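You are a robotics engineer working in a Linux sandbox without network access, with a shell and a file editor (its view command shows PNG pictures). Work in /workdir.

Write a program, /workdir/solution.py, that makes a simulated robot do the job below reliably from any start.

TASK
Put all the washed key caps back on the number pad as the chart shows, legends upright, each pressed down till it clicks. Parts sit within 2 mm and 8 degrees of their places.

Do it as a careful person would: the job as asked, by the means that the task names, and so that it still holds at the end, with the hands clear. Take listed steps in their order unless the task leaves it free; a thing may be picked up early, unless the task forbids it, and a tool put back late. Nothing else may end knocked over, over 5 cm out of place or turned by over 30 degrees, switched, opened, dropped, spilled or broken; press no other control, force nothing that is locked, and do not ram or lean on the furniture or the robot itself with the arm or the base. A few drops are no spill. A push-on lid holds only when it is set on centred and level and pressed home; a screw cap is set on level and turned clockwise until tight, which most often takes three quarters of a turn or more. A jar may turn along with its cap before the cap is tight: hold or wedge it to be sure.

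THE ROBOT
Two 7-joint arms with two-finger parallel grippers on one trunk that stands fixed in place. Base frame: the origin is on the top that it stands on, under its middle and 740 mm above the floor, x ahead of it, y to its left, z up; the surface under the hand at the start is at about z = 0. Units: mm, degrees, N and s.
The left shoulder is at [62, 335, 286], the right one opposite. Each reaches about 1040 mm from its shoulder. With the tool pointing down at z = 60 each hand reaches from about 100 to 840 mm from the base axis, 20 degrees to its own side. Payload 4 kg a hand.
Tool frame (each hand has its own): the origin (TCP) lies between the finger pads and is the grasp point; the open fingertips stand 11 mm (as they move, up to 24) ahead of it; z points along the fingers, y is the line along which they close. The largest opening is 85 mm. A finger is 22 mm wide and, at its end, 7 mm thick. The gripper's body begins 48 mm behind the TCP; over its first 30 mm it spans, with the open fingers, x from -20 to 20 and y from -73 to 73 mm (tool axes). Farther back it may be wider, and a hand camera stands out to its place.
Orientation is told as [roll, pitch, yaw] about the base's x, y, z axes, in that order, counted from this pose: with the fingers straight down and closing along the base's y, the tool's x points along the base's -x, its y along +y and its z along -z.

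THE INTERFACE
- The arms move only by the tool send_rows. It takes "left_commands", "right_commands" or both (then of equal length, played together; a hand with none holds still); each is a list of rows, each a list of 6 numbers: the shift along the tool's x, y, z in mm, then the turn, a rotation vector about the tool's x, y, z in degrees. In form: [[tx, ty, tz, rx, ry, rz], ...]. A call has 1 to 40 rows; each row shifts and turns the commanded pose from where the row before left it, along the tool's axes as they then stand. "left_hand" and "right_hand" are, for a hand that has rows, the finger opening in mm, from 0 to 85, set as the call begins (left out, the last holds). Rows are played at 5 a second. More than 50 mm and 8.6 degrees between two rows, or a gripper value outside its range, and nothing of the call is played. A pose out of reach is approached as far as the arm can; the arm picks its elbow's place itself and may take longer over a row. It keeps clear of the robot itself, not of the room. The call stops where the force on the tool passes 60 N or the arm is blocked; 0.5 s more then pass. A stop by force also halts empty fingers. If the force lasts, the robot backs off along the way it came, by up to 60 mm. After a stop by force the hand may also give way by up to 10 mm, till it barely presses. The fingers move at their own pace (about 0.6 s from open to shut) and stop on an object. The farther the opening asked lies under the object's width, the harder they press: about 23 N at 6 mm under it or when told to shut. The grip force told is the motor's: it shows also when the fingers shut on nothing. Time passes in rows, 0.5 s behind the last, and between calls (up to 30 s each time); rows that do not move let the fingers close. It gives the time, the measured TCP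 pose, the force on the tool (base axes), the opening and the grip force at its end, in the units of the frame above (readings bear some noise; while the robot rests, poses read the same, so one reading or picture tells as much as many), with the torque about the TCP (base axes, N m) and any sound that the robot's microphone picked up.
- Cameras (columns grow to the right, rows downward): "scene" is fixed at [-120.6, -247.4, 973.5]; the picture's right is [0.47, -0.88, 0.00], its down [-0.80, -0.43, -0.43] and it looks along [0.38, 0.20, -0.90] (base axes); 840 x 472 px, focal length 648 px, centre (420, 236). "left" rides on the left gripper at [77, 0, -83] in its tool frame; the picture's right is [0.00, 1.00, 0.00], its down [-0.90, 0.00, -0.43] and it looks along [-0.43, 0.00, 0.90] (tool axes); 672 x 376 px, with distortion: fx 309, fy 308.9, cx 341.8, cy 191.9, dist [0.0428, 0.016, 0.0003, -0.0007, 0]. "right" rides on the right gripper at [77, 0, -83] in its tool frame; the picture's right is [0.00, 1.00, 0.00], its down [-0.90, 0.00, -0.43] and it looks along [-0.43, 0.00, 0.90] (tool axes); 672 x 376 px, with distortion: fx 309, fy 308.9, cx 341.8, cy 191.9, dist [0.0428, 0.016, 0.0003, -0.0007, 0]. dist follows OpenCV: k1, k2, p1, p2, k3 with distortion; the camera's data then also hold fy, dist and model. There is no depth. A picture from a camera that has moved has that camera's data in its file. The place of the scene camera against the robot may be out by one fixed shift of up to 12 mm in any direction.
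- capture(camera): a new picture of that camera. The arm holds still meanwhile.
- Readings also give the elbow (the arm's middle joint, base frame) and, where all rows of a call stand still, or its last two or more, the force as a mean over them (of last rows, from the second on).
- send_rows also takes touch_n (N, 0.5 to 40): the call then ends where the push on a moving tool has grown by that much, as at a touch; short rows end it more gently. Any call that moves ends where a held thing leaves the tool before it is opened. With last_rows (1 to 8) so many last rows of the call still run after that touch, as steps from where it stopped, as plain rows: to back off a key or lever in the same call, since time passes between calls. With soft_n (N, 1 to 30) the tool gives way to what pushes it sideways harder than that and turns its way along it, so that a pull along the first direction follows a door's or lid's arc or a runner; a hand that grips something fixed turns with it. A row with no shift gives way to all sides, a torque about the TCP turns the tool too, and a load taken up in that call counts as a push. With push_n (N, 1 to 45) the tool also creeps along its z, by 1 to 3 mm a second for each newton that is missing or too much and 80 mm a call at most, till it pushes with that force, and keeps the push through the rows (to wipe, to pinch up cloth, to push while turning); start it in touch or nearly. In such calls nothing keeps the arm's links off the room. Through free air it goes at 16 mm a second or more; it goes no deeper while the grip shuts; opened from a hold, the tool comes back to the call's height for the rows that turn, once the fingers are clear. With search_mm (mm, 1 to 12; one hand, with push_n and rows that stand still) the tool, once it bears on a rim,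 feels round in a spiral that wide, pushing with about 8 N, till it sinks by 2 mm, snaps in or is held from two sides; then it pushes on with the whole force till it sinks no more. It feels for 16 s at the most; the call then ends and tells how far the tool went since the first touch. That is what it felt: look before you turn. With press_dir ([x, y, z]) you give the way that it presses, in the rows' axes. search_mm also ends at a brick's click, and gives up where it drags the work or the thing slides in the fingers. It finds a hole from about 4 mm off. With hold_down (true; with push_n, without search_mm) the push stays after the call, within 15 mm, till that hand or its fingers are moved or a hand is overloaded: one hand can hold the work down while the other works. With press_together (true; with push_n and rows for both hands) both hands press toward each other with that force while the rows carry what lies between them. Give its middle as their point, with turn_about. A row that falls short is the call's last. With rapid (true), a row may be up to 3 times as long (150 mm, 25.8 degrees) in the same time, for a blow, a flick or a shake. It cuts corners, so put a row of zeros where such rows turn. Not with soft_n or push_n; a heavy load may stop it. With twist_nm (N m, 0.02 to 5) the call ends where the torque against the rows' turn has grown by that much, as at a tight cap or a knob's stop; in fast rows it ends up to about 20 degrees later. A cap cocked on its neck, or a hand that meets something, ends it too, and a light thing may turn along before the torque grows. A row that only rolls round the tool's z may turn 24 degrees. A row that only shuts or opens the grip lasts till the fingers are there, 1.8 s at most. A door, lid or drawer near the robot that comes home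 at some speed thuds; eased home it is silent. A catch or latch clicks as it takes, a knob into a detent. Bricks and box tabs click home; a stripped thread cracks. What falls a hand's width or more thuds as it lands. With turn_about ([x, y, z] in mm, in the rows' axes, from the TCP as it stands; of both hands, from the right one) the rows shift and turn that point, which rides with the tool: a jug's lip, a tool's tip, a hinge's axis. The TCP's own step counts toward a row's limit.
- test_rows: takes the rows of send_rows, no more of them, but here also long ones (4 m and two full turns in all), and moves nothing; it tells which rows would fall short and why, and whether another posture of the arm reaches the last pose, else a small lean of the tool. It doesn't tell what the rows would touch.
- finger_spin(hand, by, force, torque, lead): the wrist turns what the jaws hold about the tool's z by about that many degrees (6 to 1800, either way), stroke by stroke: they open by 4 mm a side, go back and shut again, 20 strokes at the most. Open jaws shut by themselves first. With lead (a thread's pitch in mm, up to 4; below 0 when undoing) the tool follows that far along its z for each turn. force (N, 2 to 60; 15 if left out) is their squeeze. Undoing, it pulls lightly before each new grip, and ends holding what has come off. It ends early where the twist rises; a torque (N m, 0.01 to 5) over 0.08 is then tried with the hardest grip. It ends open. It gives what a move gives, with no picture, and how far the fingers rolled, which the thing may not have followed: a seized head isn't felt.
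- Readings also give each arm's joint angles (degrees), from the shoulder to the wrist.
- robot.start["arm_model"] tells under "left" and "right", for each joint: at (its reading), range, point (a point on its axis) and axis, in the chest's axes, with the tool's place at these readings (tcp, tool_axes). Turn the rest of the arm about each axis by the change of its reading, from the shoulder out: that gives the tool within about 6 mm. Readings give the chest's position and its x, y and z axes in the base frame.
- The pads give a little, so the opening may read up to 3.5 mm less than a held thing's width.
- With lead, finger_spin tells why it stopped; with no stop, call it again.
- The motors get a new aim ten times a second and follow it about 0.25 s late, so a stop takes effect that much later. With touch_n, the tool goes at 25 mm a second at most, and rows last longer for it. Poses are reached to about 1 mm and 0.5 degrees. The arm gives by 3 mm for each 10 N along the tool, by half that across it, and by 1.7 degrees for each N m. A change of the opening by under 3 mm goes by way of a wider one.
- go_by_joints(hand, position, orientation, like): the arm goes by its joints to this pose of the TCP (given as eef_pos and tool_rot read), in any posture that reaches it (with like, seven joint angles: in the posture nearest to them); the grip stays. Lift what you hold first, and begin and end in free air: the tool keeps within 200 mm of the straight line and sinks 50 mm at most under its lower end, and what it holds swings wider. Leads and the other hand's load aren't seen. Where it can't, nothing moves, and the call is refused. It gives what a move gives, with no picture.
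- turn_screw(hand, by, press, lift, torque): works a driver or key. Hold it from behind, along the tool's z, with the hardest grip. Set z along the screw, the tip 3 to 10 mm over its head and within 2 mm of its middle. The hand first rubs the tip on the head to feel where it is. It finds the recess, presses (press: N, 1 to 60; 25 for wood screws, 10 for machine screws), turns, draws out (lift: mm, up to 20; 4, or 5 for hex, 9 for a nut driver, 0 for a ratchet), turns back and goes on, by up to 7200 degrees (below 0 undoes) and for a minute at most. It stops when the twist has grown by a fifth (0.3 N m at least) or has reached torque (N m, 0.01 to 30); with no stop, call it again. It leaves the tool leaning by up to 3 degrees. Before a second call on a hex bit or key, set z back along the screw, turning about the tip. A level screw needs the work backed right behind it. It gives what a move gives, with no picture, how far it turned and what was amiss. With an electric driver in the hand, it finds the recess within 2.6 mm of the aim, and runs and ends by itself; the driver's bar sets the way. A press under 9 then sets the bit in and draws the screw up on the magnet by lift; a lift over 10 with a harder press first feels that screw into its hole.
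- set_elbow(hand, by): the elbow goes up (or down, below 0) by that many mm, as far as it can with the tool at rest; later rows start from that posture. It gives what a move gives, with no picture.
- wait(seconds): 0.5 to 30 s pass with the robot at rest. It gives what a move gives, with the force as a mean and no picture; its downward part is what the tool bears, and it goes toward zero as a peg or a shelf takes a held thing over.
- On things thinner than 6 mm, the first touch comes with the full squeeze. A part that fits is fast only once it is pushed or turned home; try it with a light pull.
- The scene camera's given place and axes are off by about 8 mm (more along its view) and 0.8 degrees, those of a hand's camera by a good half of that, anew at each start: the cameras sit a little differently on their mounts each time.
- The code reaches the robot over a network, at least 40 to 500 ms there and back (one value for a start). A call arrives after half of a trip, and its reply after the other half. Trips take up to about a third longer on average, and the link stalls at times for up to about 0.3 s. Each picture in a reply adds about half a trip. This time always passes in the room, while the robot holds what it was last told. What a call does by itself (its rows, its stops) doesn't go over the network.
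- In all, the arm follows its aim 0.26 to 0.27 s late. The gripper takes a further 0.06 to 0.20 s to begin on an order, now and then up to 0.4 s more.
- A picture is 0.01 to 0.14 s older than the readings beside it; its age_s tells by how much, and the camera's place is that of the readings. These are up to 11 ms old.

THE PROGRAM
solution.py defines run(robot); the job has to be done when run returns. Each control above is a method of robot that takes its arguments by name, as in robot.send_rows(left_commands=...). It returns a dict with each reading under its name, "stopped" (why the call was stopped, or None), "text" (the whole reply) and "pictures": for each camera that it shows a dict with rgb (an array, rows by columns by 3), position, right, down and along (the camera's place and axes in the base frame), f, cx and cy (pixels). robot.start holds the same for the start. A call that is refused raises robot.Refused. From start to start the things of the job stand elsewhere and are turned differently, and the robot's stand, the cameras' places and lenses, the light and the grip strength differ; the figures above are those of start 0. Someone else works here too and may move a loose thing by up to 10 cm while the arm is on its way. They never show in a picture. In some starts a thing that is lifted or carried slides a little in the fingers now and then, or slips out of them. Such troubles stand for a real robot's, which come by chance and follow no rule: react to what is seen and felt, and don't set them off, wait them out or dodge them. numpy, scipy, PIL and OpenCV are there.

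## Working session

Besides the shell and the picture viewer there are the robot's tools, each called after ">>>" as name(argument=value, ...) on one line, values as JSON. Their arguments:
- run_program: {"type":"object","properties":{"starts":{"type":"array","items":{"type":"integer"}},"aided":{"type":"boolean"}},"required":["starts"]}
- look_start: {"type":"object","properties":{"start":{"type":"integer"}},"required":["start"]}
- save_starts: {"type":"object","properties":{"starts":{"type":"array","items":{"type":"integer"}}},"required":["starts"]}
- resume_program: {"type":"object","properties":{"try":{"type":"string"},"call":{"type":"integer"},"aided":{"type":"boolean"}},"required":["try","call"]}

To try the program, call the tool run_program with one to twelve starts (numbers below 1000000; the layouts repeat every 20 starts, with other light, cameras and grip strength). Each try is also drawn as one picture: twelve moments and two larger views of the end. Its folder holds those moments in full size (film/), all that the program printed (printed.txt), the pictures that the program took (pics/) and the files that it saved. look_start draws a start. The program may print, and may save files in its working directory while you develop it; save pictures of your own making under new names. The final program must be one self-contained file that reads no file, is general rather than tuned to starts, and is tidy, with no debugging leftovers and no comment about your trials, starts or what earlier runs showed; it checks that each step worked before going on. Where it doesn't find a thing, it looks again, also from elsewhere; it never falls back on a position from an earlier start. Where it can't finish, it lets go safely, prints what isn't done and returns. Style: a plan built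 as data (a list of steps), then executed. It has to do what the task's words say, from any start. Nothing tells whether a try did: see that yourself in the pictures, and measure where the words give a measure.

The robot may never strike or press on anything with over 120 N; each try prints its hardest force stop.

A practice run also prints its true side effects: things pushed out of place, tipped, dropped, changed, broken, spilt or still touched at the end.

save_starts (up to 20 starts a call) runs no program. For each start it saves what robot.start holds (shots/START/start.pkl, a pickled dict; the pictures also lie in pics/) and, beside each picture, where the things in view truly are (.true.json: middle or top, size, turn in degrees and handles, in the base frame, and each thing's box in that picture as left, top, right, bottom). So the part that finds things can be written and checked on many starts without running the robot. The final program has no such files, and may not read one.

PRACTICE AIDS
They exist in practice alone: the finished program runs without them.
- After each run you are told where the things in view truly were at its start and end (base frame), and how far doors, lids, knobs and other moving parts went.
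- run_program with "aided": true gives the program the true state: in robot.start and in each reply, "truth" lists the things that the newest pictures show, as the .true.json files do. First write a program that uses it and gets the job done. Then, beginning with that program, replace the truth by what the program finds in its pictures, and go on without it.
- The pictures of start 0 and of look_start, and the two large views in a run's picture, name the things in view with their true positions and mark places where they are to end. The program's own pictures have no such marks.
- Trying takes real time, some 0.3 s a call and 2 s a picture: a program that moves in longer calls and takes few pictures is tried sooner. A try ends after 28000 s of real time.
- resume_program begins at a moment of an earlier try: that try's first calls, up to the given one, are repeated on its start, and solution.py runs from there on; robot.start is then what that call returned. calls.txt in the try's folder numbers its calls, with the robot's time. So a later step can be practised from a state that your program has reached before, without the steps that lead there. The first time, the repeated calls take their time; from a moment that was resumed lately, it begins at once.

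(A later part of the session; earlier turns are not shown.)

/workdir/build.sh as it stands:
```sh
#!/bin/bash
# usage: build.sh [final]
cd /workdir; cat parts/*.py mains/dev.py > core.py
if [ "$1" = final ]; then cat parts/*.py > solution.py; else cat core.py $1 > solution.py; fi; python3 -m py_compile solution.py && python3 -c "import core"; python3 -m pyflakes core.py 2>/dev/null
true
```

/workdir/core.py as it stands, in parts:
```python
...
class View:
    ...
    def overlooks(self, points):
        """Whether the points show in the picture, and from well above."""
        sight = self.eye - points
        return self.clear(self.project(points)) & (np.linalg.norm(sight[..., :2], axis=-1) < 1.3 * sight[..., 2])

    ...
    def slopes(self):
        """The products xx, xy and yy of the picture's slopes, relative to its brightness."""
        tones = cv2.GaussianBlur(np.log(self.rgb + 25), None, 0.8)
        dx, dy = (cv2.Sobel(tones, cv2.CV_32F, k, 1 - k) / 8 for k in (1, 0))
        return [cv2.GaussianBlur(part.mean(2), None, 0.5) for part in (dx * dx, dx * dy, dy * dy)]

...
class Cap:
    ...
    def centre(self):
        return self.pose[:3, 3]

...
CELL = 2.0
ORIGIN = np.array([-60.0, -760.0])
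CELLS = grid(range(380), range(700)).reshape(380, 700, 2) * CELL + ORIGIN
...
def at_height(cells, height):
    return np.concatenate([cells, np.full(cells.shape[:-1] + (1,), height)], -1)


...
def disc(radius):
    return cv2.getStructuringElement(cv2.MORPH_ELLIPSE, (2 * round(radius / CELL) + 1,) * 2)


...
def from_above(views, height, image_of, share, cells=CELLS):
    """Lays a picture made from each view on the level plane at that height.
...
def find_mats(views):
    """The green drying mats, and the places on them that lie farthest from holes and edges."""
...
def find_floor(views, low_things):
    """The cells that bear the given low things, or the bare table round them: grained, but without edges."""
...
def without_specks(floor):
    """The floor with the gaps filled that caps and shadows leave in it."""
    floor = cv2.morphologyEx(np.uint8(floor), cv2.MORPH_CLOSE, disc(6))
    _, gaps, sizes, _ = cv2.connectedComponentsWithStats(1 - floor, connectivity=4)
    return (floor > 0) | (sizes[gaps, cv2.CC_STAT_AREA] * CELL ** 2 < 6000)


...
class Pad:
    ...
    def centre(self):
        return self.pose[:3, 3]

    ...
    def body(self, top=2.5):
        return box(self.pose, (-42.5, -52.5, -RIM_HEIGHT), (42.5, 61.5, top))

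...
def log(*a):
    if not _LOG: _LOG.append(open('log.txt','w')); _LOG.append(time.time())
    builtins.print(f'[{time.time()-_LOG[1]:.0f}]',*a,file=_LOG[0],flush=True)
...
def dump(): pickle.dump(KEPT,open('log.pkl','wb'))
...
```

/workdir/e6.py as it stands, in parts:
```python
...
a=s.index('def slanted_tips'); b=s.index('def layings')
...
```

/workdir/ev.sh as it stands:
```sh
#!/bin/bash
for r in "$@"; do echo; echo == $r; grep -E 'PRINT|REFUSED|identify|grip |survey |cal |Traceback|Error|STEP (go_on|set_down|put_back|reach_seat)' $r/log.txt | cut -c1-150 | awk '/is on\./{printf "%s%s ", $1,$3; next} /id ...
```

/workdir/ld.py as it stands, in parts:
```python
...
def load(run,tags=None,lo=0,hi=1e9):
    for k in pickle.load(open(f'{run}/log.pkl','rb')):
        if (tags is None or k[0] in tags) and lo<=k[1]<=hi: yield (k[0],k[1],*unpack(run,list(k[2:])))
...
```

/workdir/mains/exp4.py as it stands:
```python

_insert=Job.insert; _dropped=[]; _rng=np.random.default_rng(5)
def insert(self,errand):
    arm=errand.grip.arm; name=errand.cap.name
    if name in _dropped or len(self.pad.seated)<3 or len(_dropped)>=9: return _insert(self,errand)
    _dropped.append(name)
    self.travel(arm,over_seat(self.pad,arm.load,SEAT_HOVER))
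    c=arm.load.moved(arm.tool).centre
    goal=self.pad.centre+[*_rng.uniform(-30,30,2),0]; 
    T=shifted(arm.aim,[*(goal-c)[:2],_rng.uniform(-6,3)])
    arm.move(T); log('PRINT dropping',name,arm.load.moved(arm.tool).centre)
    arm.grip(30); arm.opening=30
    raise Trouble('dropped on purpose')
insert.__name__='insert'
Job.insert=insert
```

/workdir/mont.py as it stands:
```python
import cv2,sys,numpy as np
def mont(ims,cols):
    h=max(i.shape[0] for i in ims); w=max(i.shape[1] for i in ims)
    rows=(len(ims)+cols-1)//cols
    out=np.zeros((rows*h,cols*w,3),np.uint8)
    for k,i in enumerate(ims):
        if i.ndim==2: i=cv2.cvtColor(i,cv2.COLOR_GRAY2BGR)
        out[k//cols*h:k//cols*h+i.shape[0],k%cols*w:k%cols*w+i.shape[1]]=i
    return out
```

```bash
cd /workdir; ./ev.sh runs/018_start4 runs/018_start15 | cut -c1-200; grep -B6 -A3 'Trying another' runs/018_start4/log.txt | cut -c1-500; ./build.sh mains/exp4.py
```

```text
== runs/018_start4
[89] STEP survey #53
[142]  survey 2 20 [(184, 148, 1.0), (382, 148, 1.0), (400, 126, 1.0), (424, 80, 0.88), (156, 60, 1.0), (410, 42, 1.0), (296, -30, 1.0), (222, -62, 1.
[157] PRINT forced slanting_holds False 18.0 tilt 0
(slant 37) [198]Del [213] PRINT forced slanting_holds False 37.0 tilt 0
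(slant 38) [257]0 [271] PRINT forced rough_holds False 24.8 tilt 0
(slant 40) [313]Num [325] PRINT forced rough_holds True 22.0 tilt 0
(slant 10) [332] PRINT Trouble in the step pick: the cap isn't where it was.
x[350] PRINT forced rough_holds True 21.9 tilt 0
(slant 0) [392]8 [404] PRINT forced slanting_holds False 18.0 tilt 97
(slant 37) [451]6 [465] PRINT forced slanting_holds False 18.0 tilt 0
(slant 37) [508]5 [521] PRINT forced rough_holds False 23.2 tilt 0
(slant 40) [563]- [578] PRINT forced rough_holds True 22.9 tilt 0
(slant 0) [622]7 [636] PRINT forced rough_holds True 23.0 tilt 0
(slant 0) [680]2 x[718] PRINT forced slanting_holds False 37.0 tilt 0
(slant 37) [760]Enter [768] PRINT forced slanting_holds False 18.0 tilt 97
(slant 37) [821]1 [832] PRINT forced rough_holds False 21.7 tilt 0
(slant 40) [878]4 [895] PRINT forced rough_holds True 21.9 tilt 0
(slant 0) [940]* [955] PRINT forced rough_holds True 23.0 tilt 0
(slant 0) [1001]3 [1014] PRINT forced slanting_holds False 18.0 tilt 0
(slant 37) [1065]9 [1081] PRINT forced slanting_holds False 18.0 tilt 0
(slant 38) [1130]/ x[1147] STEP survey #723
[1206]  survey 2 18 [(180, 4, 1.0), (132, -298, 0.88), (58, -510, 0.71), (136, -510, 0.75), (168, -550, 0.75), (294, -514, 1.0), (472, 196, 0.62), (11
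[1222] PRINT forced rough_holds False 21.8 tilt 0
(slant 40) [1269]Back [1270]   REFUSED go_by_joints it found no way there; nothing moved
[1272]   REFUSED go_by_joints it found no way there; nothing moved
[1274]   REFUSED go_by_joints it found no way there; nothing moved
[1275]   REFUSED go_by_joints it found no way there; nothing moved
[1276] PRINT Trying another view: the left arm stopped on its way (None).
[1276]   REFUSED go_by_joints it found no way there; nothing moved
[1276]   REFUSED go_by_joints it found no way there; nothing moved
[1276]   REFUSED go_by_joints it found no way there; nothing moved
[1276]   REFUSED go_by_joints it found no way there; nothing moved
[1277]   REFUSED go_by_joints it found no way there; nothing moved
[1278]   REFUSED go_by_joints it found no way there; nothing moved
[1278]   REFUSED go_by_joints it found no way there; nothing moved
[1278]   REFUSED go_by_joints it found no way there; nothing moved
[1279]   REFUSED go_by_joints it found no way there; nothing moved
[1279]   REFUSED go_by_joints it found no way there; nothing moved
[1279]   REFUSED go_by_joints it found no way there; nothing moved
[1280]   REFUSED go_by_joints it found no way there; nothing moved
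[1281]   REFUSED go_by_joints it found no way there; nothing moved
[1281]   REFUSED go_by_joints it found no way there; nothing moved
[1281]   REFUSED go_by_joints it found no way there; nothing moved
[1290] PRINT forced rough_holds True 24.1 tilt 0
(slant 30) [1331]+ [1338] STEP set_down #847
[1342] PRINT All caps are on the pad.

== runs/018_start15
[89] STEP survey #53
[143]  survey 2 20 [(230, 260, 1.0), (98, 206, 1.0), (128, 192, 1.0), (168, 176, 1.0), (100, 124, 1.0), (74, 48, 1.0), (390, 40, 1.0), (246, 34, 1.0),
[158] PRINT forced slanting_holds False 18.0 tilt 0
(slant 38) [197]- [220] PRINT forced slanting_holds False 18.0 tilt 0
(slant 37) [265]0 [277] PRINT forced rough_holds False 21.6 tilt 0
(slant 40) [323]8 x[341] PRINT forced rough_holds True 22.4 tilt 0
(slant 10) [385]4 [397] PRINT forced rough_holds True 21.6 tilt 0
(slant 0) [439]6 x[460] PRINT forced slanting_holds False 18.0 tilt 0
(slant 37) [505]Back [520] PRINT forced slanting_holds False 18.0 tilt 0
(slant 38) [563]Num [579] PRINT forced rough_holds False 21.6 tilt 0
(slant 40) [619]Del [632]  identify 4 None square [319.2 -66.6   8.8] tilt 96.8 m 0.16 sh 0.60 st 0.63 sc 9.4 3.8s
[635] PRINT forced rough_holds True 22.2 tilt 97
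(slant 0) (slant 29) (slant 15) [737]7 [752] PRINT forced rough_holds True 21.9 tilt 0
(slant 20) [779] PRINT Trouble in the step pick: the right arm stopped on its way (stopped in row 2 (right hand): the held thing left the tool; the commanded pos
(slant 37) [806]   REFUSED go_by_joints it found no way there; nothing moved
[847]3 [858] PRINT forced slanting_holds False 18.0 tilt 0
(slant 37) [903]+ [918] PRINT forced slanting_holds False 18.0 tilt 0
(slant 37) [959] PRINT Trouble in the step insert: the left arm stopped on its way (stopped (left hand): the held thing left the tool; the commanded pose is now 
x[987] PRINT forced rough_holds False 21.6 tilt 0
(slant 40) [1039]Enter [1051] PRINT forced rough_holds True 22.9 tilt 0
(slant 10) [1091]9 [1104] PRINT forced rough_holds True 23.3 tilt 0
(slant 0) [1146]* [1166] PRINT forced slanting_holds False 18.0 tilt 0
(slant 38) [1208]5 [1221] PRINT forced slanting_holds False 18.0 tilt 0
(slant 38) [1265]1 x[1282] STEP survey #810
[1356]  survey 2 19 [(68, 176, 1.0), (330, -96, 1.0), (362, -426, 1.0), (56, -412, 0.54), (138, -412, 0.71), (478, 294, 0.58), (294, -414, 1.0), (168,
[1378] PRINT forced rough_holds False 23.4 tilt 0
(slant 40) [1425]2 [1444]  identify 4 None square [ 327.3 -102.2   22. ] tilt 180.0 m 0.00 sh 0.76 st 0.56 sc 21.7 4.7s
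[1446] PRINT forced stem_holds False 7.0 tilt 180
(slant 38) [1481]  identify 4 None square [ 271.4 -190.5   22. ] tilt 180.0 m 0.00 sh 0.74 st 0.48 sc 21.0 3.7s
(slant 53) (slant 29) [1556]   REFUSED go_by_joints it found no way there; nothing moved
[1668]/ [1676] STEP set_down #998
[1678] PRINT All caps are on the pad.
[1274]   #796 go_b l   t=2162.8 1.3s [ 179.8 -261.8   83.3] [ 18.  -14.  155.1] F [0.2 0.  0. ] gap 0.0   dj 1 
[1274]   REFUSED go_by_joints it found no way there; nothing moved
[1275]   #797 go_b l   t=2165.2 1.0s [ 153.  -280.7   85.5] [  11.8  -23.6 -178.9] F [0.4 0.2 0.2] gap 0.0   dj 1 
[1275]   REFUSED go_by_joints it found no way there; nothing moved
[1276]   keys send_rows ['stopped', 'text', 'clock', 'left hand out of reach, approached as far as the arm can', "left joints allow a turn about the tool's z of", 'chest position', 'chest axes', 'pictures']
[1276]   #798 send l 4  t=2167.0 0.7s [ 131.  -295.9   87.6] [   2.4  -29.2 -155.3] F [0.  0.2 0.4] gap 0.0   left hand out of reach, approached as far as the arm can: row 4 (row 4: the arm would meet the robot's body; short by 6.0 mm and 5.0 degrees)
[1276] PRINT Trying another view: the left arm stopped on its way (None).
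[1276]   REFUSED go_by_joints it found no way there; nothing moved
[1276]   REFUSED go_by_joints it found no way there; nothing moved
[1276]   REFUSED go_by_joints it found no way there; nothing moved
```

>>> run_program(starts=[2,5,6,9])

```text
start 2: the program ran to its end; ended at 3476 s after 1180 calls; force stops 0; side effects: none; picture: runs/019_start2/film.png
truly, at the start (base frame, mm): lock key cap middle [179.0, 74.0, 9.0], turned 151.0 degrees; slash key cap middle [411.0, -181.0, 9.0], turned -66.0 degrees; star key cap middle [404.0, 11.0, 9.0], turned 75.0 degrees; back key cap middle [404.0, 149.0, 9.0], turned -130.0 degrees; seven key cap middle [385.0, -128.0, 8.0], turned 105.0 degrees; eight key cap middle [408.0, 234.0, 9.0], turned -13.0 degrees; nine key cap middle [172.0, -15.0, 9.0], turned -92.0 degrees; minus key cap middle [185.0, 149.0, 9.0], turned 118.0 degrees; four key cap middle [162.0, 129.0, 9.0], turned -25.0 degrees; five key cap middle [311.0, -296.0, 9.0], turned -120.0 degrees; six key cap middle [149.0, 34.0, 9.0], turned -98.0 degrees; plus key cap middle [132.0, -286.0, 9.0], turned 130.0 degrees; one key cap middle [135.0, -84.0, 9.0], turned 27.0 degrees; two key cap middle [117.0, 195.0, 9.0], turned -126.0 degrees; three key cap middle [247.0, -282.0, 9.0], turned 162.0 degrees; enter key cap middle [191.0, -65.0, 9.0], turned -48.0 degrees
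truly, at the end (base frame, mm): lock key cap middle [336.0, 18.0, 17.0], turned -90.0 degrees; slash key cap middle [336.0, -1.0, 17.0], turned -90.0 degrees; star key cap middle [335.0, -20.0, 17.0], turned -90.0 degrees; back key cap middle [335.0, -39.0, 17.0], turned -90.0 degrees; seven key cap middle [317.0, 18.0, 17.0], turned -92.0 degrees; eight key cap middle [317.0, -1.0, 17.0], turned -91.0 degrees; nine key cap middle [316.0, -20.0, 17.0], turned -91.0 degrees; minus key cap middle [316.0, -39.0, 17.0], turned -90.0 degrees; four key cap middle [298.0, 18.0, 17.0], turned -91.0 degrees; five key cap middle [298.0, -1.0, 17.0], turned -90.0 degrees; six key cap middle [297.0, -20.0, 17.0], turned -90.0 degrees; plus key cap middle [297.0, -39.0, 17.0], turned -90.0 degrees; one key cap middle [279.0, 19.0, 17.0], turned -90.0 degrees; two key cap middle [278.0, -1.0, 17.0], turned -91.0 degrees; three key cap middle [278.0, -20.0, 17.0], turned -90.0 degrees; enter key cap middle [269.0, -39.0, 17.0], turned -91.0 degrees
Trouble in the step insert: dropped on purpose.
Trouble in the step insert: dropped on purpose.
Trouble in the step insert: dropped on purpose.
The seat of + doesn't look right.
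Trouble in the step insert: dropped on purpose.
Trouble in the step insert: dropped on purpose.
Trouble in the step insert: dropped on purpose.
The seat of 9 doesn't look right.
Trouble in the step insert: dropped on purpose.
The seat of - doesn't look right.
Trouble in the step insert: dropped on purpose.
The seat of 1 doesn't look right.
Trouble in the step insert: dropped on purpose.
All caps are on the pad.

start 5: the program ran to its end; ended at 5079 s after 2097 calls; force stops 2, the hardest at 77 N; side effects: none; picture: runs/019_start5/film.png
truly, at the start (base frame, mm): lock key cap middle [221.0, 166.0, 9.0], turned 31.0 degrees; slash key cap middle [204.0, -402.0, 9.0], turned 107.0 degrees; star key cap middle [305.0, -179.0, 9.0], turned 140.0 degrees; back key cap middle [420.0, 52.0, 9.0], turned -34.0 degrees; seven key cap middle [418.0, 0.0, 9.0], turned -152.0 degrees; eight key cap middle [173.0, -242.0, 9.0], turned -123.0 degrees; nine key cap middle [116.0, -152.0, 9.0], turned -116.0 degrees; minus key cap middle [184.0, -198.0, 9.0], turned -171.0 degrees; four key cap middle [199.0, -62.0, 9.0], turned -176.0 degrees; five key cap middle [410.0, -386.0, 9.0], turned 137.0 degrees; six key cap middle [140.0, -12.0, 9.0], turned -172.0 degrees; plus key cap middle [254.0, -396.0, 9.0], turned -45.0 degrees; one key cap middle [251.0, -179.0, 9.0], turned 178.0 degrees; two key cap middle [165.0, 102.0, 9.0], turned 167.0 degrees; three key cap middle [393.0, -126.0, 9.0], turned 91.0 degrees; enter key cap middle [159.0, -299.0, 9.0], turned -42.0 degrees
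truly, at the end (base frame, mm): lock key cap middle [375.0, -122.0, 17.0], turned -104.0 degrees; slash key cap middle [370.0, -140.0, 17.0], turned -104.0 degrees; star key cap middle [365.0, -159.0, 17.0], turned -105.0 degrees; back key cap middle [361.0, -177.0, 17.0], turned -103.0 degrees; seven key cap middle [356.0, -117.0, 17.0], turned -103.0 degrees; eight key cap middle [351.0, -136.0, 17.0], turned -104.0 degrees; nine key cap middle [347.0, -154.0, 17.0], turned -103.0 degrees; minus key cap middle [342.0, -173.0, 17.0], turned -103.0 degrees; four key cap middle [338.0, -113.0, 17.0], turned -101.0 degrees; five key cap middle [333.0, -131.0, 17.0], turned -104.0 degrees; six key cap middle [328.0, -150.0, 17.0], turned -103.0 degrees; plus key cap middle [324.0, -168.0, 17.0], turned -104.0 degrees; one key cap middle [319.0, -108.0, 17.0], turned -105.0 degrees; two key cap middle [314.0, -127.0, 17.0], turned -104.0 degrees; three key cap middle [310.0, -145.0, 17.0], turned -104.0 degrees; enter key cap middle [296.0, -161.0, 17.0], turned -103.0 degrees
go into its seat.
Trouble in the step insert: the stem doesn't go into its seat.
Trouble in the step insert: the stem doesn't go into its seat.
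Trouble in the step insert: the stem doesn't go into its seat.
Trouble in the step insert: dropped on purpose.
The seat of 5 doesn't look right.
Trouble in the step pick: the fingers didn't close on the cap.
Trouble in the step insert: dropped on purpose.
The seat of 5 doesn't look right.
Trouble in the step insert: dropped on purpose.
The seat of 8 doesn't look right.
Trouble in the step pick: the fingers met something on their way down.
Trouble in the step pick: the fingers met something on their way down.
Trouble in the step insert: dropped on purpose.
The seat of 9 doesn't look right.
Trouble in the step insert: dropped on purpose.
The seat of 9 doesn't look right.
Trouble in the step insert: dropped on purpose.
Trouble in the step insert: dropped on purpose.
Trying another view: the right arm stopped on its way (stopped (right hand): the force on the tool passed its limit at 77 N (the readings are from after the stop); the commanded pose is now the measured one).
Trouble in the step insert: the stem doesn't go into its seat.
Trouble in the step insert: the stem doesn't go into its seat.
Trouble in the step insert: the stem doesn't go into its seat.
Trouble in the step insert: the stem doesn't go into its seat.
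Trouble in the step insert: the stem doesn't go into its seat.
Trouble in the step insert: the stem doesn't go into its seat.
Trouble in the step insert: the stem doesn't go into its seat.
Trouble in the step insert: the stem doesn't go into its seat.
Trouble in the step insert: the stem doesn't go into its seat.
Trouble in the step insert: the stem doesn't go into its seat.
Trouble in the step insert: the stem doesn't go into its seat.
Trouble in the step insert: the stem doesn't go into its seat.
Trouble in the step insert: the stem doesn't go into its seat.
Trouble in the step insert: the stem doesn't go into its seat.
Trying another view: the right arm stopped on its way (stopped (right hand): the force on the tool passed its limit at 74 N (the readings are from after the stop); the commanded pose is now the measured one).
Trouble in the step insert: the stem doesn't go into its seat.
Trouble in the step insert: the stem doesn't go into its seat.
Trouble in the step insert: the stem doesn't go into its seat.
The seat of 7 doesn't look right.
The seat of 8 doesn't look right.
All caps are on the pad.

start 6: the program ran to its end; ended at 4396 s after 1558 calls; force stops 0; side effects: none; picture: runs/019_start6/film.png
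truly, at the start (base frame, mm): lock key cap middle [110.0, 36.0, 9.0], turned -32.0 degrees; slash key cap middle [444.0, -304.0, 9.0], turned -101.0 degrees; star key cap middle [316.0, -301.0, 9.0], turned 21.0 degrees; back key cap middle [321.0, 280.0, 9.0], turned -110.0 degrees; seven key cap middle [97.0, -132.0, 9.0], turned -173.0 degrees; eight key cap middle [195.0, 258.0, 9.0], turned -117.0 degrees; nine key cap middle [91.0, -49.0, 9.0], turned 59.0 degrees; minus key cap middle [431.0, 39.0, 9.0], turned 63.0 degrees; four key cap middle [405.0, 147.0, 9.0], turned 12.0 degrees; five key cap middle [416.0, -212.0, 9.0], turned -16.0 degrees; six key cap middle [436.0, 256.0, 9.0], turned -29.0 degrees; plus key cap middle [327.0, -346.0, 9.0], turned 5.0 degrees; one key cap middle [148.0, 28.0, 9.0], turned 102.0 degrees; two key cap middle [188.0, 117.0, 9.0], turned 103.0 degrees; three key cap middle [384.0, -327.0, 9.0], turned -45.0 degrees; enter key cap middle [251.0, -91.0, 14.0], turned 81.0 degrees
truly, at the end (base frame, mm): lock key cap middle [342.0, 23.0, 17.0], turned -91.0 degrees; slash key cap middle [342.0, 4.0, 17.0], turned -91.0 degrees; star key cap middle [341.0, -15.0, 17.0], turned -91.0 degrees; back key cap middle [341.0, -34.0, 17.0], turned -90.0 degrees; seven key cap middle [323.0, 23.0, 17.0], turned -90.0 degrees; eight key cap middle [323.0, 4.0, 17.0], turned -91.0 degrees; nine key cap middle [322.0, -15.0, 17.0], turned -91.0 degrees; minus key cap middle [322.0, -34.0, 17.0], turned -91.0 degrees; four key cap middle [304.0, 24.0, 17.0], turned -91.0 degrees; five key cap middle [304.0, 5.0, 17.0], turned -91.0 degrees; six key cap middle [303.0, -14.0, 17.0], turned -91.0 degrees; plus key cap middle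 [303.0, -33.0, 17.0], turned -91.0 degrees; one key cap middle [285.0, 24.0, 17.0], turned -91.0 degrees; two key cap middle [285.0, 5.0, 17.0], turned -91.0 degrees; three key cap middle [284.0, -14.0, 17.0], turned -91.0 degrees; enter key cap middle [274.0, -33.0, 17.0], turned -92.0 degrees
Trouble in the step insert: dropped on purpose.
Trouble in the step insert: dropped on purpose.
The seat of + doesn't look right.
Trouble in the step insert: dropped on purpose.
The seat of + doesn't look right.
Trouble in the step insert: dropped on purpose.
The seat of Num Lock doesn't look right.
Trouble in the step insert: dropped on purpose.
The seat of + doesn't look right.
Trouble in the step lay: the cap slipped out of the fingers.
Trouble in the step insert: dropped on purpose.
The seat of 8 doesn't look right.
The seat of 9 doesn't look right.
Trouble in the step insert: dropped on purpose.
The seat of 8 doesn't look right.
Trouble in the step insert: dropped on purpose.
The seat of 1 doesn't look right.
Trouble in the step insert: dropped on purpose.
Trouble in the step insert: the stem doesn't go into its seat.
Trouble in the step insert: the stem doesn't go into its seat.
Trouble in the step insert: the stem doesn't go into its seat.
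Trouble in the step insert: the stem doesn't go into its seat.
Trouble in the step insert: the stem doesn't go into its seat.
Trouble in the step insert: the stem doesn't go into its seat.
The seat of 2 doesn't look right.
Trouble in the step insert: the right arm stopped on its way (stopped (right hand): the held thing left the tool; the commanded pose is now the measured one).
Trouble in the step insert: the left arm stopped on its way (stopped (left hand): the held thing left the tool; the commanded pose is now the measured one).
All caps are on the pad.

start 9: the program ran to its end; ended at 5359 s after 1900 calls; force stops 0; side effects: none; picture: runs/019_start9/film.png
truly, at the start (base frame, mm): lock key cap middle [183.0, 135.0, 9.0], turned 115.0 degrees; slash key cap middle [404.0, -128.0, 9.0], turned -123.0 degrees; star key cap middle [354.0, -270.0, 9.0], turned -78.0 degrees; seven key cap middle [275.0, -319.0, 9.0], turned 66.0 degrees; eight key cap middle [142.0, -10.0, 9.0], turned 58.0 degrees; nine key cap middle [431.0, -57.0, 9.0], turned 103.0 degrees; four key cap middle [372.0, 84.0, 14.0], turned 42.0 degrees; five key cap middle [286.0, -68.0, 9.0], turned -10.0 degrees; six key cap middle [434.0, 2.0, 9.0], turned -33.0 degrees; plus key cap middle [477.0, -307.0, 9.0], turned 109.0 degrees; one key cap middle [98.0, -143.0, 9.0], turned 143.0 degrees; two key cap middle [205.0, 10.0, 9.0], turned 63.0 degrees; three key cap middle [183.0, 77.0, 9.0], turned -39.0 degrees; enter key cap middle [157.0, -263.0, 9.0], turned 70.0 degrees; zero key cap middle [407.0, 201.0, 9.0], turned -80.0 degrees; point key cap middle [408.0, 48.0, 9.0], turned 178.0 degrees
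truly, at the end (base frame, mm): lock key cap middle [340.0, 19.0, 17.0], turned -89.0 degrees; slash key cap middle [340.0, 0.0, 17.0], turned -89.0 degrees; star key cap middle [341.0, -19.0, 17.0], turned -89.0 degrees; back key cap middle [341.0, -39.0, 17.0], turned -88.0 degrees; seven key cap middle [321.0, 18.0, 17.0], turned -88.0 degrees; eight key cap middle [321.0, -1.0, 17.0], turned -88.0 degrees; nine key cap middle [322.0, -20.0, 17.0], turned -88.0 degrees; minus key cap middle [322.0, -39.0, 17.0], turned -89.0 degrees; four key cap middle [302.0, 18.0, 17.0], turned -88.0 degrees; five key cap middle [302.0, -1.0, 17.0], turned -89.0 degrees; six key cap middle [303.0, -20.0, 17.0], turned -88.0 degrees; plus key cap middle [303.0, -40.0, 17.0], turned -88.0 degrees; one key cap middle [283.0, 17.0, 17.0], turned -90.0 degrees; two key cap middle [283.0, -2.0, 17.0], turned -89.0 degrees; three key cap middle [284.0, -21.0, 17.0], turned -89.0 degrees; enter key cap middle [275.0, -40.0, 17.0], turned -89.0 degrees
Trouble in the step pick: the cap isn't where it was.
Trouble in the step insert: dropped on purpose.
Trouble in the step insert: dropped on purpose.
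Trouble in the step insert: dropped on purpose.
The seat of + doesn't look right.
Trouble in the step pick: the fingers met something on their way down.
Trouble in the step pick: the fingers met something on their way down.
Trouble in the step pick: the fingers met something on their way down.
Trouble in the step insert: dropped on purpose.
The seat of 8 doesn't look right.
Trouble in the step insert: dropped on purpose.
The seat of 7 doesn't look right.
Trouble in the step insert: dropped on purpose.
Trouble in the step insert: dropped on purpose.
Trouble in the step insert: dropped on purpose.
Trouble in the step insert: dropped on purpose.
The seat of 7 doesn't look right.
Trouble in the step pick: the fingers met something on their way down.
Trouble in the step pick: the fingers met something on their way down.
Trouble in the step pick: the fingers met something on their way down.
Trouble in the step pick: the fingers met something on their way down.
Trouble in the step pick: the fingers met something on their way down.
Trouble in the step pick: the fingers met something on their way down.
Trouble in the step pick: the fingers met something on their way down.
Trouble in the step pick: the fingers met something on their way down.
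Trouble in the step pick: the fingers met something on their way down.
Trouble in the step pick: the fingers met something on their way down.
Trouble in the step pick: the fingers met something on their way down.
Trouble in the step pick: the fingers met something on their way down.
All caps are on the pad.
```

```bash
cd /workdir; ./ev.sh runs/019_start5 | cut -c1-170 | head -80; grep -B8 -A4 'force on the tool passed' runs/019_start5/log.txt | cut -c1-230
```

```text
== runs/019_start5
[98] STEP survey #52
[150]  survey 2 23 [(164, 100, 1.0), (418, 58, 1.0), (192, 2, 1.0), (420, -2, 1.0), (142, -16, 1.0), (200, -62, 1.0), (206, -120, 1.0), (390, -130, 1.
[183]2 [215]Back [251]Del x[282] PRINT dropping 6 [317.05 -91.27  45.6 ]
[283] PRINT Trouble in the step insert: dropped on purpose.
x[317] PRINT dropping 4 [ 287.06 -136.55   45.8 ]
[318] PRINT Trouble in the step insert: dropped on purpose.
[324] PRINT The seat of Enter doesn't look right.
[378] PRINT Trouble in the step insert: the stem doesn't go into its seat.
[429] PRINT Trouble in the step insert: the stem doesn't go into its seat.
[479] PRINT Trouble in the step insert: the stem doesn't go into its seat.
[529] PRINT Trouble in the step insert: the stem doesn't go into its seat.
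[585] PRINT Trouble in the step insert: the stem doesn't go into its seat.
x[622] PRINT dropping 0 [ 294.01 -156.23   41.7 ]
[623] PRINT Trouble in the step insert: dropped on purpose.
[629] PRINT The seat of 5 doesn't look right.
[648] PRINT Trouble in the step pick: the fingers didn't close on the cap.
(slant 0) [706]   REFUSED go_by_joints it found no way there; nothing moved
[741]6 x[822] PRINT dropping 3 [ 327.38 -127.23   43.2 ]
[823] PRINT Trouble in the step insert: dropped on purpose.
[830] PRINT The seat of 5 doesn't look right.
[847]  identify 4 None square [ 301.9 -121.3   24.4] tilt 180.0 m 0.00 sh 0.71 st 0.50 sc 20.0 5.1s
(slant 0) [885]  identify 4 None square [ 272.6 -250.6   22. ] tilt 180.0 m 0.00 sh 0.76 st 0.53 sc 22.0 4.2s
(slant 23) [898]   REFUSED go_by_joints it found no way there; nothing moved
(slant 8) [950]   REFUSED go_by_joints it found no way there; nothing moved
(slant 15) [1030]3 x[1062] PRINT dropping 9 [ 293.58 -105.11   49.8 ]
[1062] PRINT Trouble in the step insert: dropped on purpose.
[1068] PRINT The seat of 8 doesn't look right.
(slant 1) (slant 15) [1175]9 x(slant 26) [1206] PRINT Trouble in the step pick: the fingers met something on their way down.
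x[1247] PRINT Trouble in the step pick: the fingers met something on their way down.
(slant 1) (slant 15) [1342]0 [1364] PRINT dropping - [ 316.58 -141.97   45.  ]
[1365] PRINT Trouble in the step insert: dropped on purpose.
[1371] PRINT The seat of 9 doesn't look right.
[1395]- x[1421] PRINT dropping 8 [ 309.35 -161.06   44.5 ]
[1421] PRINT Trouble in the step insert: dropped on purpose.
[1428] PRINT The seat of 9 doesn't look right.
[1433] STEP reach_seat #816 (array([ 316., -146.,   17.]), '9')
[1446]9 x(slant 15) [1504] PRINT dropping Enter [ 283.47 -112.25   44.  ]
[1505] PRINT Trouble in the step insert: dropped on purpose.
x[1541] PRINT dropping 5 [ 304.59 -113.85   43.4 ]
[1542] PRINT Trouble in the step insert: dropped on purpose.
x(slant 22) [1611]+ (slant 38) [1682]/ [1691] PRINT Trying another view: the right arm stopped on its way (stopped (right hand): the force on the tool passed its limit at
x[1719] STEP survey #990
[1782]  survey 2 18 [(268, 30, 1.0), (306, -42, 1.0), (420, -76, 1.0), (186, -152, 1.0), (296, -190, 1.0), (134, -510, 0.75), (56, -510, 0.75), (476, 
[1831] PRINT Trouble in the step insert: the stem doesn't go into its seat.
[1887] PRINT Trouble in the step insert: the stem doesn't go into its seat.
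[1940] PRINT Trouble in the step insert: the stem doesn't go into its seat.
[1996] PRINT Trouble in the step insert: the stem doesn't go into its seat.
[2046] PRINT Trouble in the step insert: the stem doesn't go into its seat.
[2069]  identify 4 None wide [307.9 -41.9   9. ] tilt 180.0 m 0.00 sh 0.80 st 0.52 sc 32.6 5.2s
(slant 45) (slant 37) [2113]   REFUSED go_by_joints it found no way there; nothing moved
[2155]Enter [2206] PRINT Trouble in the step insert: the stem doesn't go into its seat.
[2269] PRINT Trouble in the step insert: the stem doesn't go into its seat.
[2330] PRINT Trouble in the step insert: the stem doesn't go into its seat.
[2387] PRINT Trouble in the step insert: the stem doesn't go into its seat.
[2442] PRINT Trouble in the step insert: the stem doesn't go into its seat.
(slant 14) [2541] PRINT Trouble in the step insert: the stem doesn't go into its seat.
[2591] PRINT Trouble in the step insert: the stem doesn't go into its seat.
[2645] PRINT Trouble in the step insert: the stem doesn't go into its seat.
[2695] PRINT Trouble in the step insert: the stem doesn't go into its seat.
[2737]* xxxxx(slant 23) [2903]1 [2912] PRINT Trying another view: the right arm stopped on its way (stopped (right hand): the force on the tool passed its limit at 74 N (
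x(slant 23) [3009]Num xxxxxxxxxx[3256] PRINT Trouble in the step insert: the stem doesn't go into its seat.
[3312] PRINT Trouble in the step insert: the stem doesn't go into its seat.
[3371] PRINT Trouble in the step insert: the stem doesn't go into its seat.
[3385] PRINT The seat of 7 doesn't look right.
[3385] PRINT The seat of 8 doesn't look right.
[3412]   REFUSED go_by_joints it found no way there; nothing moved
[3431]5 [3431] STEP survey #1988
[3523]  survey 2 17 [(310, 26, 1.0), (322, -214, 1.0), (272, -288, 1.0), (-26, 76, 0.54), (54, -512, 0.75), (134, -512, 0.75), (472, 194, 0.54), (118,
[3558]8 [3591]4 [3622]7 [3629] STEP set_down #2090
[3633] PRINT All caps are on the pad.
[1681]   #970 send l 12 ch_n=14 t=2419.2 2.5s [ 332.7 -130.2   49.9] [  0.   -0.1 -94.1] F [-0.3  1.2  0.6] gap 0.1 TOUCH  heard: snap
[1682]   #971 send l 2  t=2420.2 0.7s [ 332.8 -130.5   95.8] [  0.   -0.1 -94.1] F [-0.5  0.4 -1. ] gap 0.1   
[1682] PRINT / is on.
[1682] STEP examine #971 (array([ 290., -510.,   13.]), None)
[1687]   #972 go_b l   t=2431.7 4.6s [360.  439.6 330.6] [  0.3   0.1 135.2] F [0.3 0.1 0.2] gap 0.1   dj 6 
[1689]   #973 go_b l   t=2436.1 1.8s [320.  599.9 330.3] [ 0.1  0.1 90.2] F [0.4 0.4 0.8] gap 0.1   dj 1 
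[1690]   #974 go_b r   t=2439.2 1.3s [ 289.9 -518.5  117.2] [  0.    0.1 -89.9] F [0.9 0.8 0.3] gap 85.2   dj 1 
[1691]   keys go_by_joints ['stopped', 'text', 'clock', 'chest position', 'chest axes', 'stops so far', 'stopped (right hand)', 'pictures']
[1691]   #975 go_b r   t=2440.7 0.7s [ 292.  -519.5   96.4] [ -0.1  -1.7 -89.9] F [0.1 1.8 7.6] gap 85.6 stopped (right hand): the force on the tool passed its limit at 77 N (the readings are from after the stop); the commanded po
[1691] PRINT Trying another view: the right arm stopped on its way (stopped (right hand): the force on the tool passed its limit at 77 N (the readings are from after the stop); the commanded pose is now the measured one).
[1694]   keys go_by_joints ['stopped', 'text', 'clock', 'chest position', 'chest axes', 'stops so far', 'pictures']
[1694]   #976 go_b r   t=2449.1 3.4s [ 255.  -398.    68.3] [ -0.1 -14.9 105.1] F [-0.3  0.  -0.5] gap 85.2   dj 1 stops so far: 1, the hardest at 77 N
[1695]   #977 go_b r   t=2451.5 1.0s [ 289.4 -501.7   67.3] [ 0.2 -0.1 90.1] F [-0.7  0.  -0.1] gap 85.2   dj 1 stops so far: 1, the hardest at 77 N
[1699]   #979 go_b r   t=2458.9 2.8s [ 300.4 -439.8  110.2] [   0.2    0.  -135.1] F [-0.3  0.2  0.3] gap 85.2   dj 2 stops so far: 1, the hardest at 77 N
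--
[2903]   keys send_rows ['stopped', 'text', 'clock', "left joints allow a turn about the tool's z of", 'chest position', 'chest axes', 'heard', 'stops so far', 'stopped in row 12 (left hand)', 'pictures']
[2903]   #1704 send l 12 ch_n=14 t=4046.1 2.5s [ 314.7 -110.    49.9] [  0.2   0.  166.4] F [0.2 0.7 0.9] gap 0.1 TOUCH  heard: snap|stops so far: 1, the hardest at 77 N
[2903]   #1705 send l 2  t=4047.2 0.6s [ 315.6 -109.3   95.3] [  0.3   0.  166.4] F [-0.6  0.2  0.8] gap 0.1   stops so far: 1, the hardest at 77 N
[2903] PRINT 1 is on.
[2903] STEP examine #1705 (array([ 294., -514.,   13.]), None)
[2909]   #1706 go_b l   t=4056.0 5.2s [360.1 440.5 330.5] [-0.3  0.1 90.2] F [-0.6 -0.2  0.2] gap 0.1   dj 6 stops so far: 1, the hardest at 77 N
[2910]   #1707 go_b l   t=4058.1 1.1s [319.7 600.4 330.3] [ 0.   0.1 90. ] F [-0.3 -0.2  0.1] gap 0.1   dj 2 stops so far: 1, the hardest at 77 N
[2911]   #1708 go_b r   t=4061.3 1.5s [ 294.6 -522.5  117. ] [  0.1   0.1 -90.1] F [ 0.2 -0.4  0.6] gap 85.4   dj 1 stops so far: 1, the hardest at 77 N
[2912]   #1709 go_b r   t=4062.8 0.7s [ 295.3 -523.5   96.6] [ -0.1  -1.1 -90.1] F [0.  0.7 5.4] gap 85.5 stopped (right hand): the force on the tool passed its limit at 74 N (the readings are from after the stop); the commanded p
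[2912] PRINT Trying another view: the right arm stopped on its way (stopped (right hand): the force on the tool passed its limit at 74 N (the readings are from after the stop); the commanded pose is now the measured one).
[2915]   #1710 go_b r   t=4070.0 3.1s [ 230.  -440.1  110.3] [ -0.2 -15.  150. ] F [ 0.7 -0.3 -0.6] gap 85.1   dj 1 stops so far: 2, the hardest at 77 N
[2917]   #1711 go_b r   t=4072.8 1.6s [ 291.7 -506.1   67.1] [ -0.1   0.  104.7] F [ 0.3 -0.2 -0.4] gap 85.1   dj 1 stops so far: 2, the hardest at 77 N
[2921]   #1713 go_b r   t=4079.4 3.2s [ 300.2 -440.   110. ] [   0.     0.1 -135.1] F [ 0.  -0.3  0.2] gap 85.1   dj 1 stops so far: 2, the hardest at 77 N
[2922]   #1714 go_b r   t=4083.2 1.6s [ 294.4 -518.9   68.6] [ -0.1   0.1 -90. ] F [1.8 8.9 5.3] gap 85.1   dj 2 stops so far: 2, the hardest at 77 N
```

```bash
cd /workdir; cat > t26.py <<'E'
from ld import *
run=sys.argv[1]; n0=int(sys.argv[2])
_,n,views,cap,place,pad=next(load(run,['identify'],n0))
print(n,place)
F=[k for k in load(run,['floor']) if k[1]<n][-1]
fl=np.unpackbits(F[2])[:380*700].reshape(380,700)
ims=[np.clip(v.rgb,0,255).astype(np.uint8)[...,::-1] for v in views[:2]]
S=[k for k in load(run,['survey']) if k[1]<n][-1]
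top=np.dstack([np.nan_to_num(from_above(S[2],0,lambda v:v.rgb[...,c],0.5)) for c in (2,1,0)]).clip(0,255).astype(np.uint8)
t2=top.copy(); t2[fl==0]=t2[fl==0]//2+np.uint8([0,0,100])
for p in F[3]: cv2.circle(t2,tuple(int(x) for x in ((p[:2]-ORIGIN)/CELL)[::-1]),4,(0,255,255),1)
cv2.imwrite('v/a.png',mont(ims+[top[::-1,::-1],t2[::-1,::-1]],2))
E
python3 t26.py runs/019_start5 976
```

```text
986 [ 290. -510.   13.]
```

View /workdir/v/a.png

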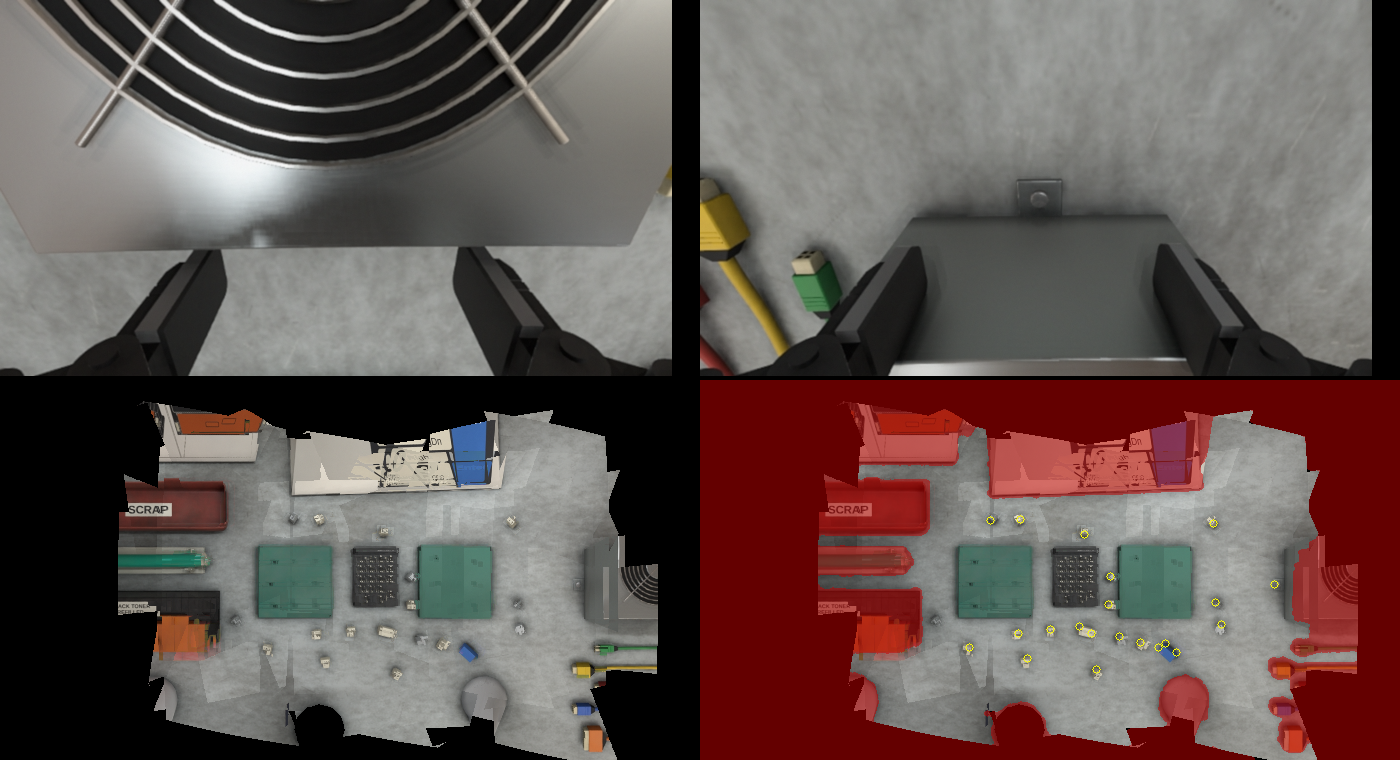

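```bash
cd /workdir; cat > t27.py <<'E'
from ld import *
def grain(view):
    tones = np.log(view.gray + 25)
    fine = cv2.GaussianBlur(tones, None, 1.0) - cv2.GaussianBlur(tones, None, 2.0)
    return cv2.GaussianBlur(np.abs(fine), None, 3)
ims=[]
for run in sys.argv[1:]:
    _,n,views,pad=next(load(run,['survey']))
    mats,_=find_mats(views); low=[pad.body(),*mats]
    aside = np.min([thing.aside(at_height(CELLS, 0)) for thing in low], 0)
    ring = (aside > 15) & (aside < 60)
    edges = from_above(views, 0, lambda v: cv2.dilate(np.sqrt(v.slopes[0] + v.slopes[2]), np.ones((3, 3))), 0.6)
    grains = from_above(views, 0, grain, 0.5)
    cnt=np.sum([v.overlooks(at_height(CELLS,0)) for v in views],0)
    fl=find_floor(views,low); f2=without_specks(fl)
    top=np.dstack([np.nan_to_num(from_above(views,0,lambda v:v.rgb[...,c],0.5)) for c in (2,1,0)]).clip(0,255).astype(np.uint8)
    t2=top.copy(); t2[fl==0]=t2[fl==0]//2+np.uint8([0,100,0]); t2[f2==0]=top[f2==0]//2+np.uint8([0,0,100])
    e=np.nan_to_num(edges/(0.018 + 1.2 * np.nanmedian(edges[ring]))*128).clip(0,255).astype(np.uint8)
    g=np.nan_to_num(grains/np.nanmedian(grains[ring])*128).clip(0,255).astype(np.uint8)
    j=int((pad.centre[1]-ORIGIN[1])/2)
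    ims+=[cv2.resize(x[110:250,max(j-260,0):max(j-260,0)+110][::-1,::-1],None,fx=2.5,fy=2.5,interpolation=0) for x in (top,t2,e,g,np.uint8(cnt*40))]
cv2.imwrite('v/a.png',mont(ims,5))
E
python3 t27.py runs/019_start5 runs/018_start4 runs/018_start15
```

```text
(no output)
```

View /workdir/v/a.png

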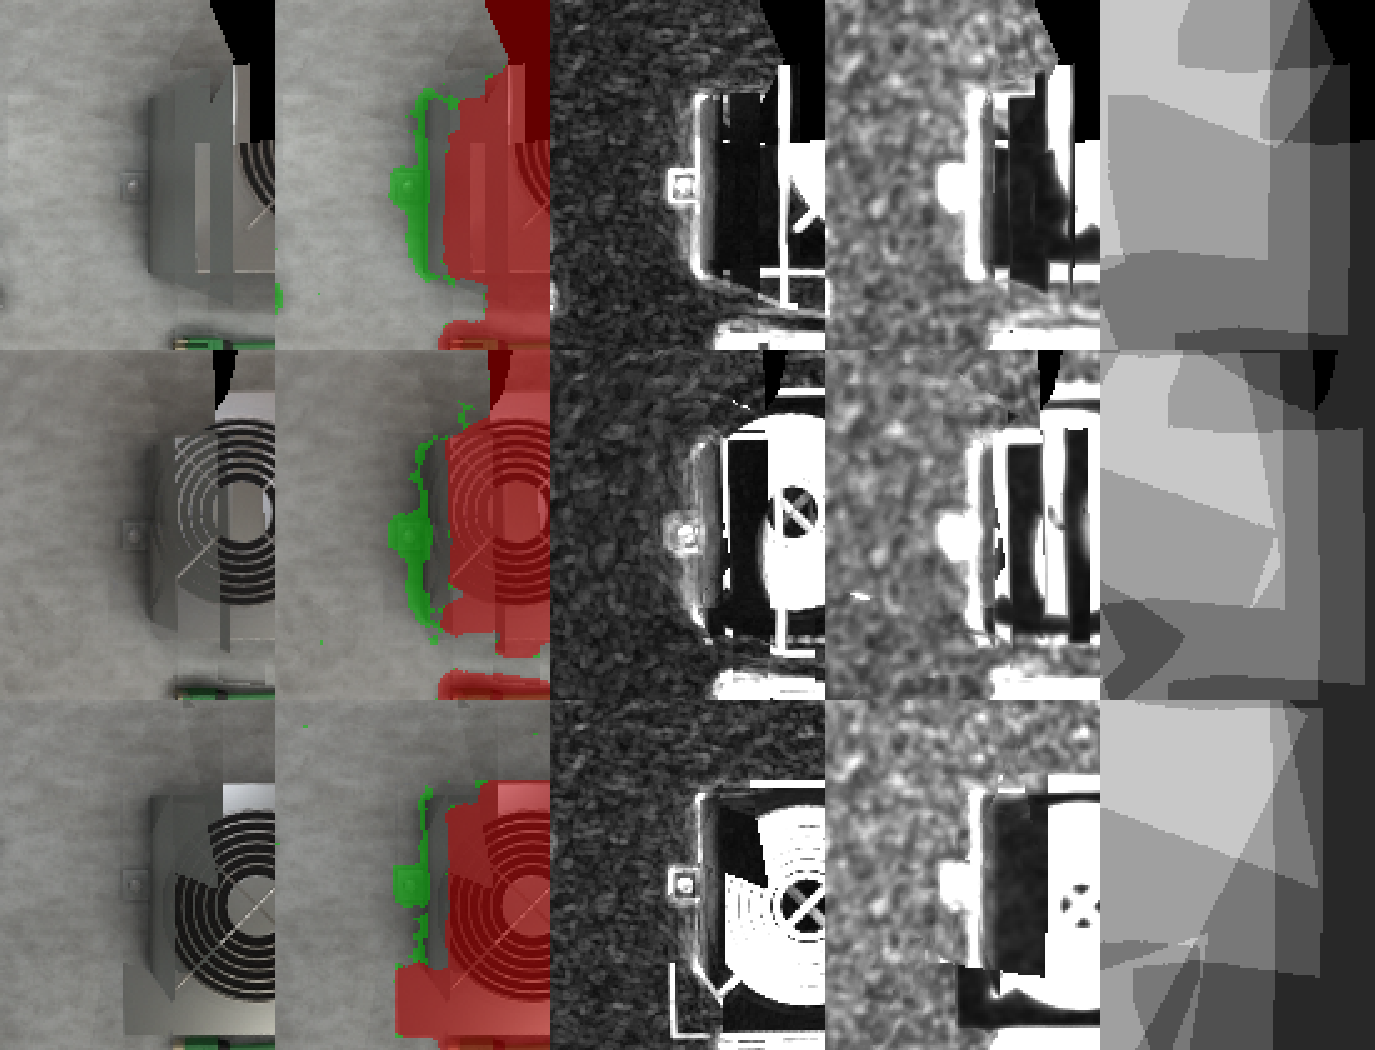

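```bash
cd /workdir; cat > t28.py <<'E'
from ld import *
def grain(view):
    tones = np.log(view.gray + 25)
    fine = cv2.GaussianBlur(tones, None, 1.0) - cv2.GaussianBlur(tones, None, 2.0)
    return cv2.GaussianBlur(np.abs(fine), None, 3)
import os
ims=[]
for run in sorted(glob.glob('runs/01[789]_*')):
    f=f'v/bare_{os.path.basename(run)}.pkl'
    if not os.path.exists(f):
        _,n,views,pad=next(load(run,['survey']))
        mats,_=find_mats(views); low=[pad.body(),*mats]
        aside = np.min([thing.aside(at_height(CELLS, 0)) for thing in low], 0)
        ring = (aside > 15) & (aside < 60)
        edges = from_above(views, 0, lambda v: cv2.dilate(np.sqrt(v.slopes[0] + v.slopes[2]), np.ones((3, 3))), 0.6)
        grains = from_above(views, 0, grain, 0.5)
        glare = from_above(views, 0, lambda view: view.gray, 0.6) > 235
        bare = (edges < 0.018 + 1.2 * np.nanmedian(edges[ring])) & (glare | (grains > 0.4 * np.nanmedian(grains[ring])))
        top=np.dstack([np.nan_to_num(from_above(views,0,lambda v:v.rgb[...,c],0.5)) for c in (2,1,0)]).clip(0,255).astype(np.uint8)
        pickle.dump((bare,aside,top),open(f,'wb'))
    bare,aside,top=pickle.load(open(f,'rb'))
    def fl(r):
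        _, labels = cv2.connectedComponents(cv2.morphologyEx(np.uint8(bare), cv2.MORPH_OPEN, disc(r)), connectivity=4)
        return without_specks(np.isin(labels, labels[(aside < 20) & (labels > 0)]) | (aside < 14))
    a,b=fl(4),fl(int(sys.argv[1]))
    t2=top.copy(); t2[b==0]=t2[b==0]//2+np.uint8([0,100,0]); t2[a==0]=top[a==0]//2+np.uint8([0,0,100])
    ims.append(t2[:330,50:620][::-1,::-1])
cv2.imwrite('v/a.png',mont(ims,3))
E
python3 t28.py 8
```

```text
(no output)
```

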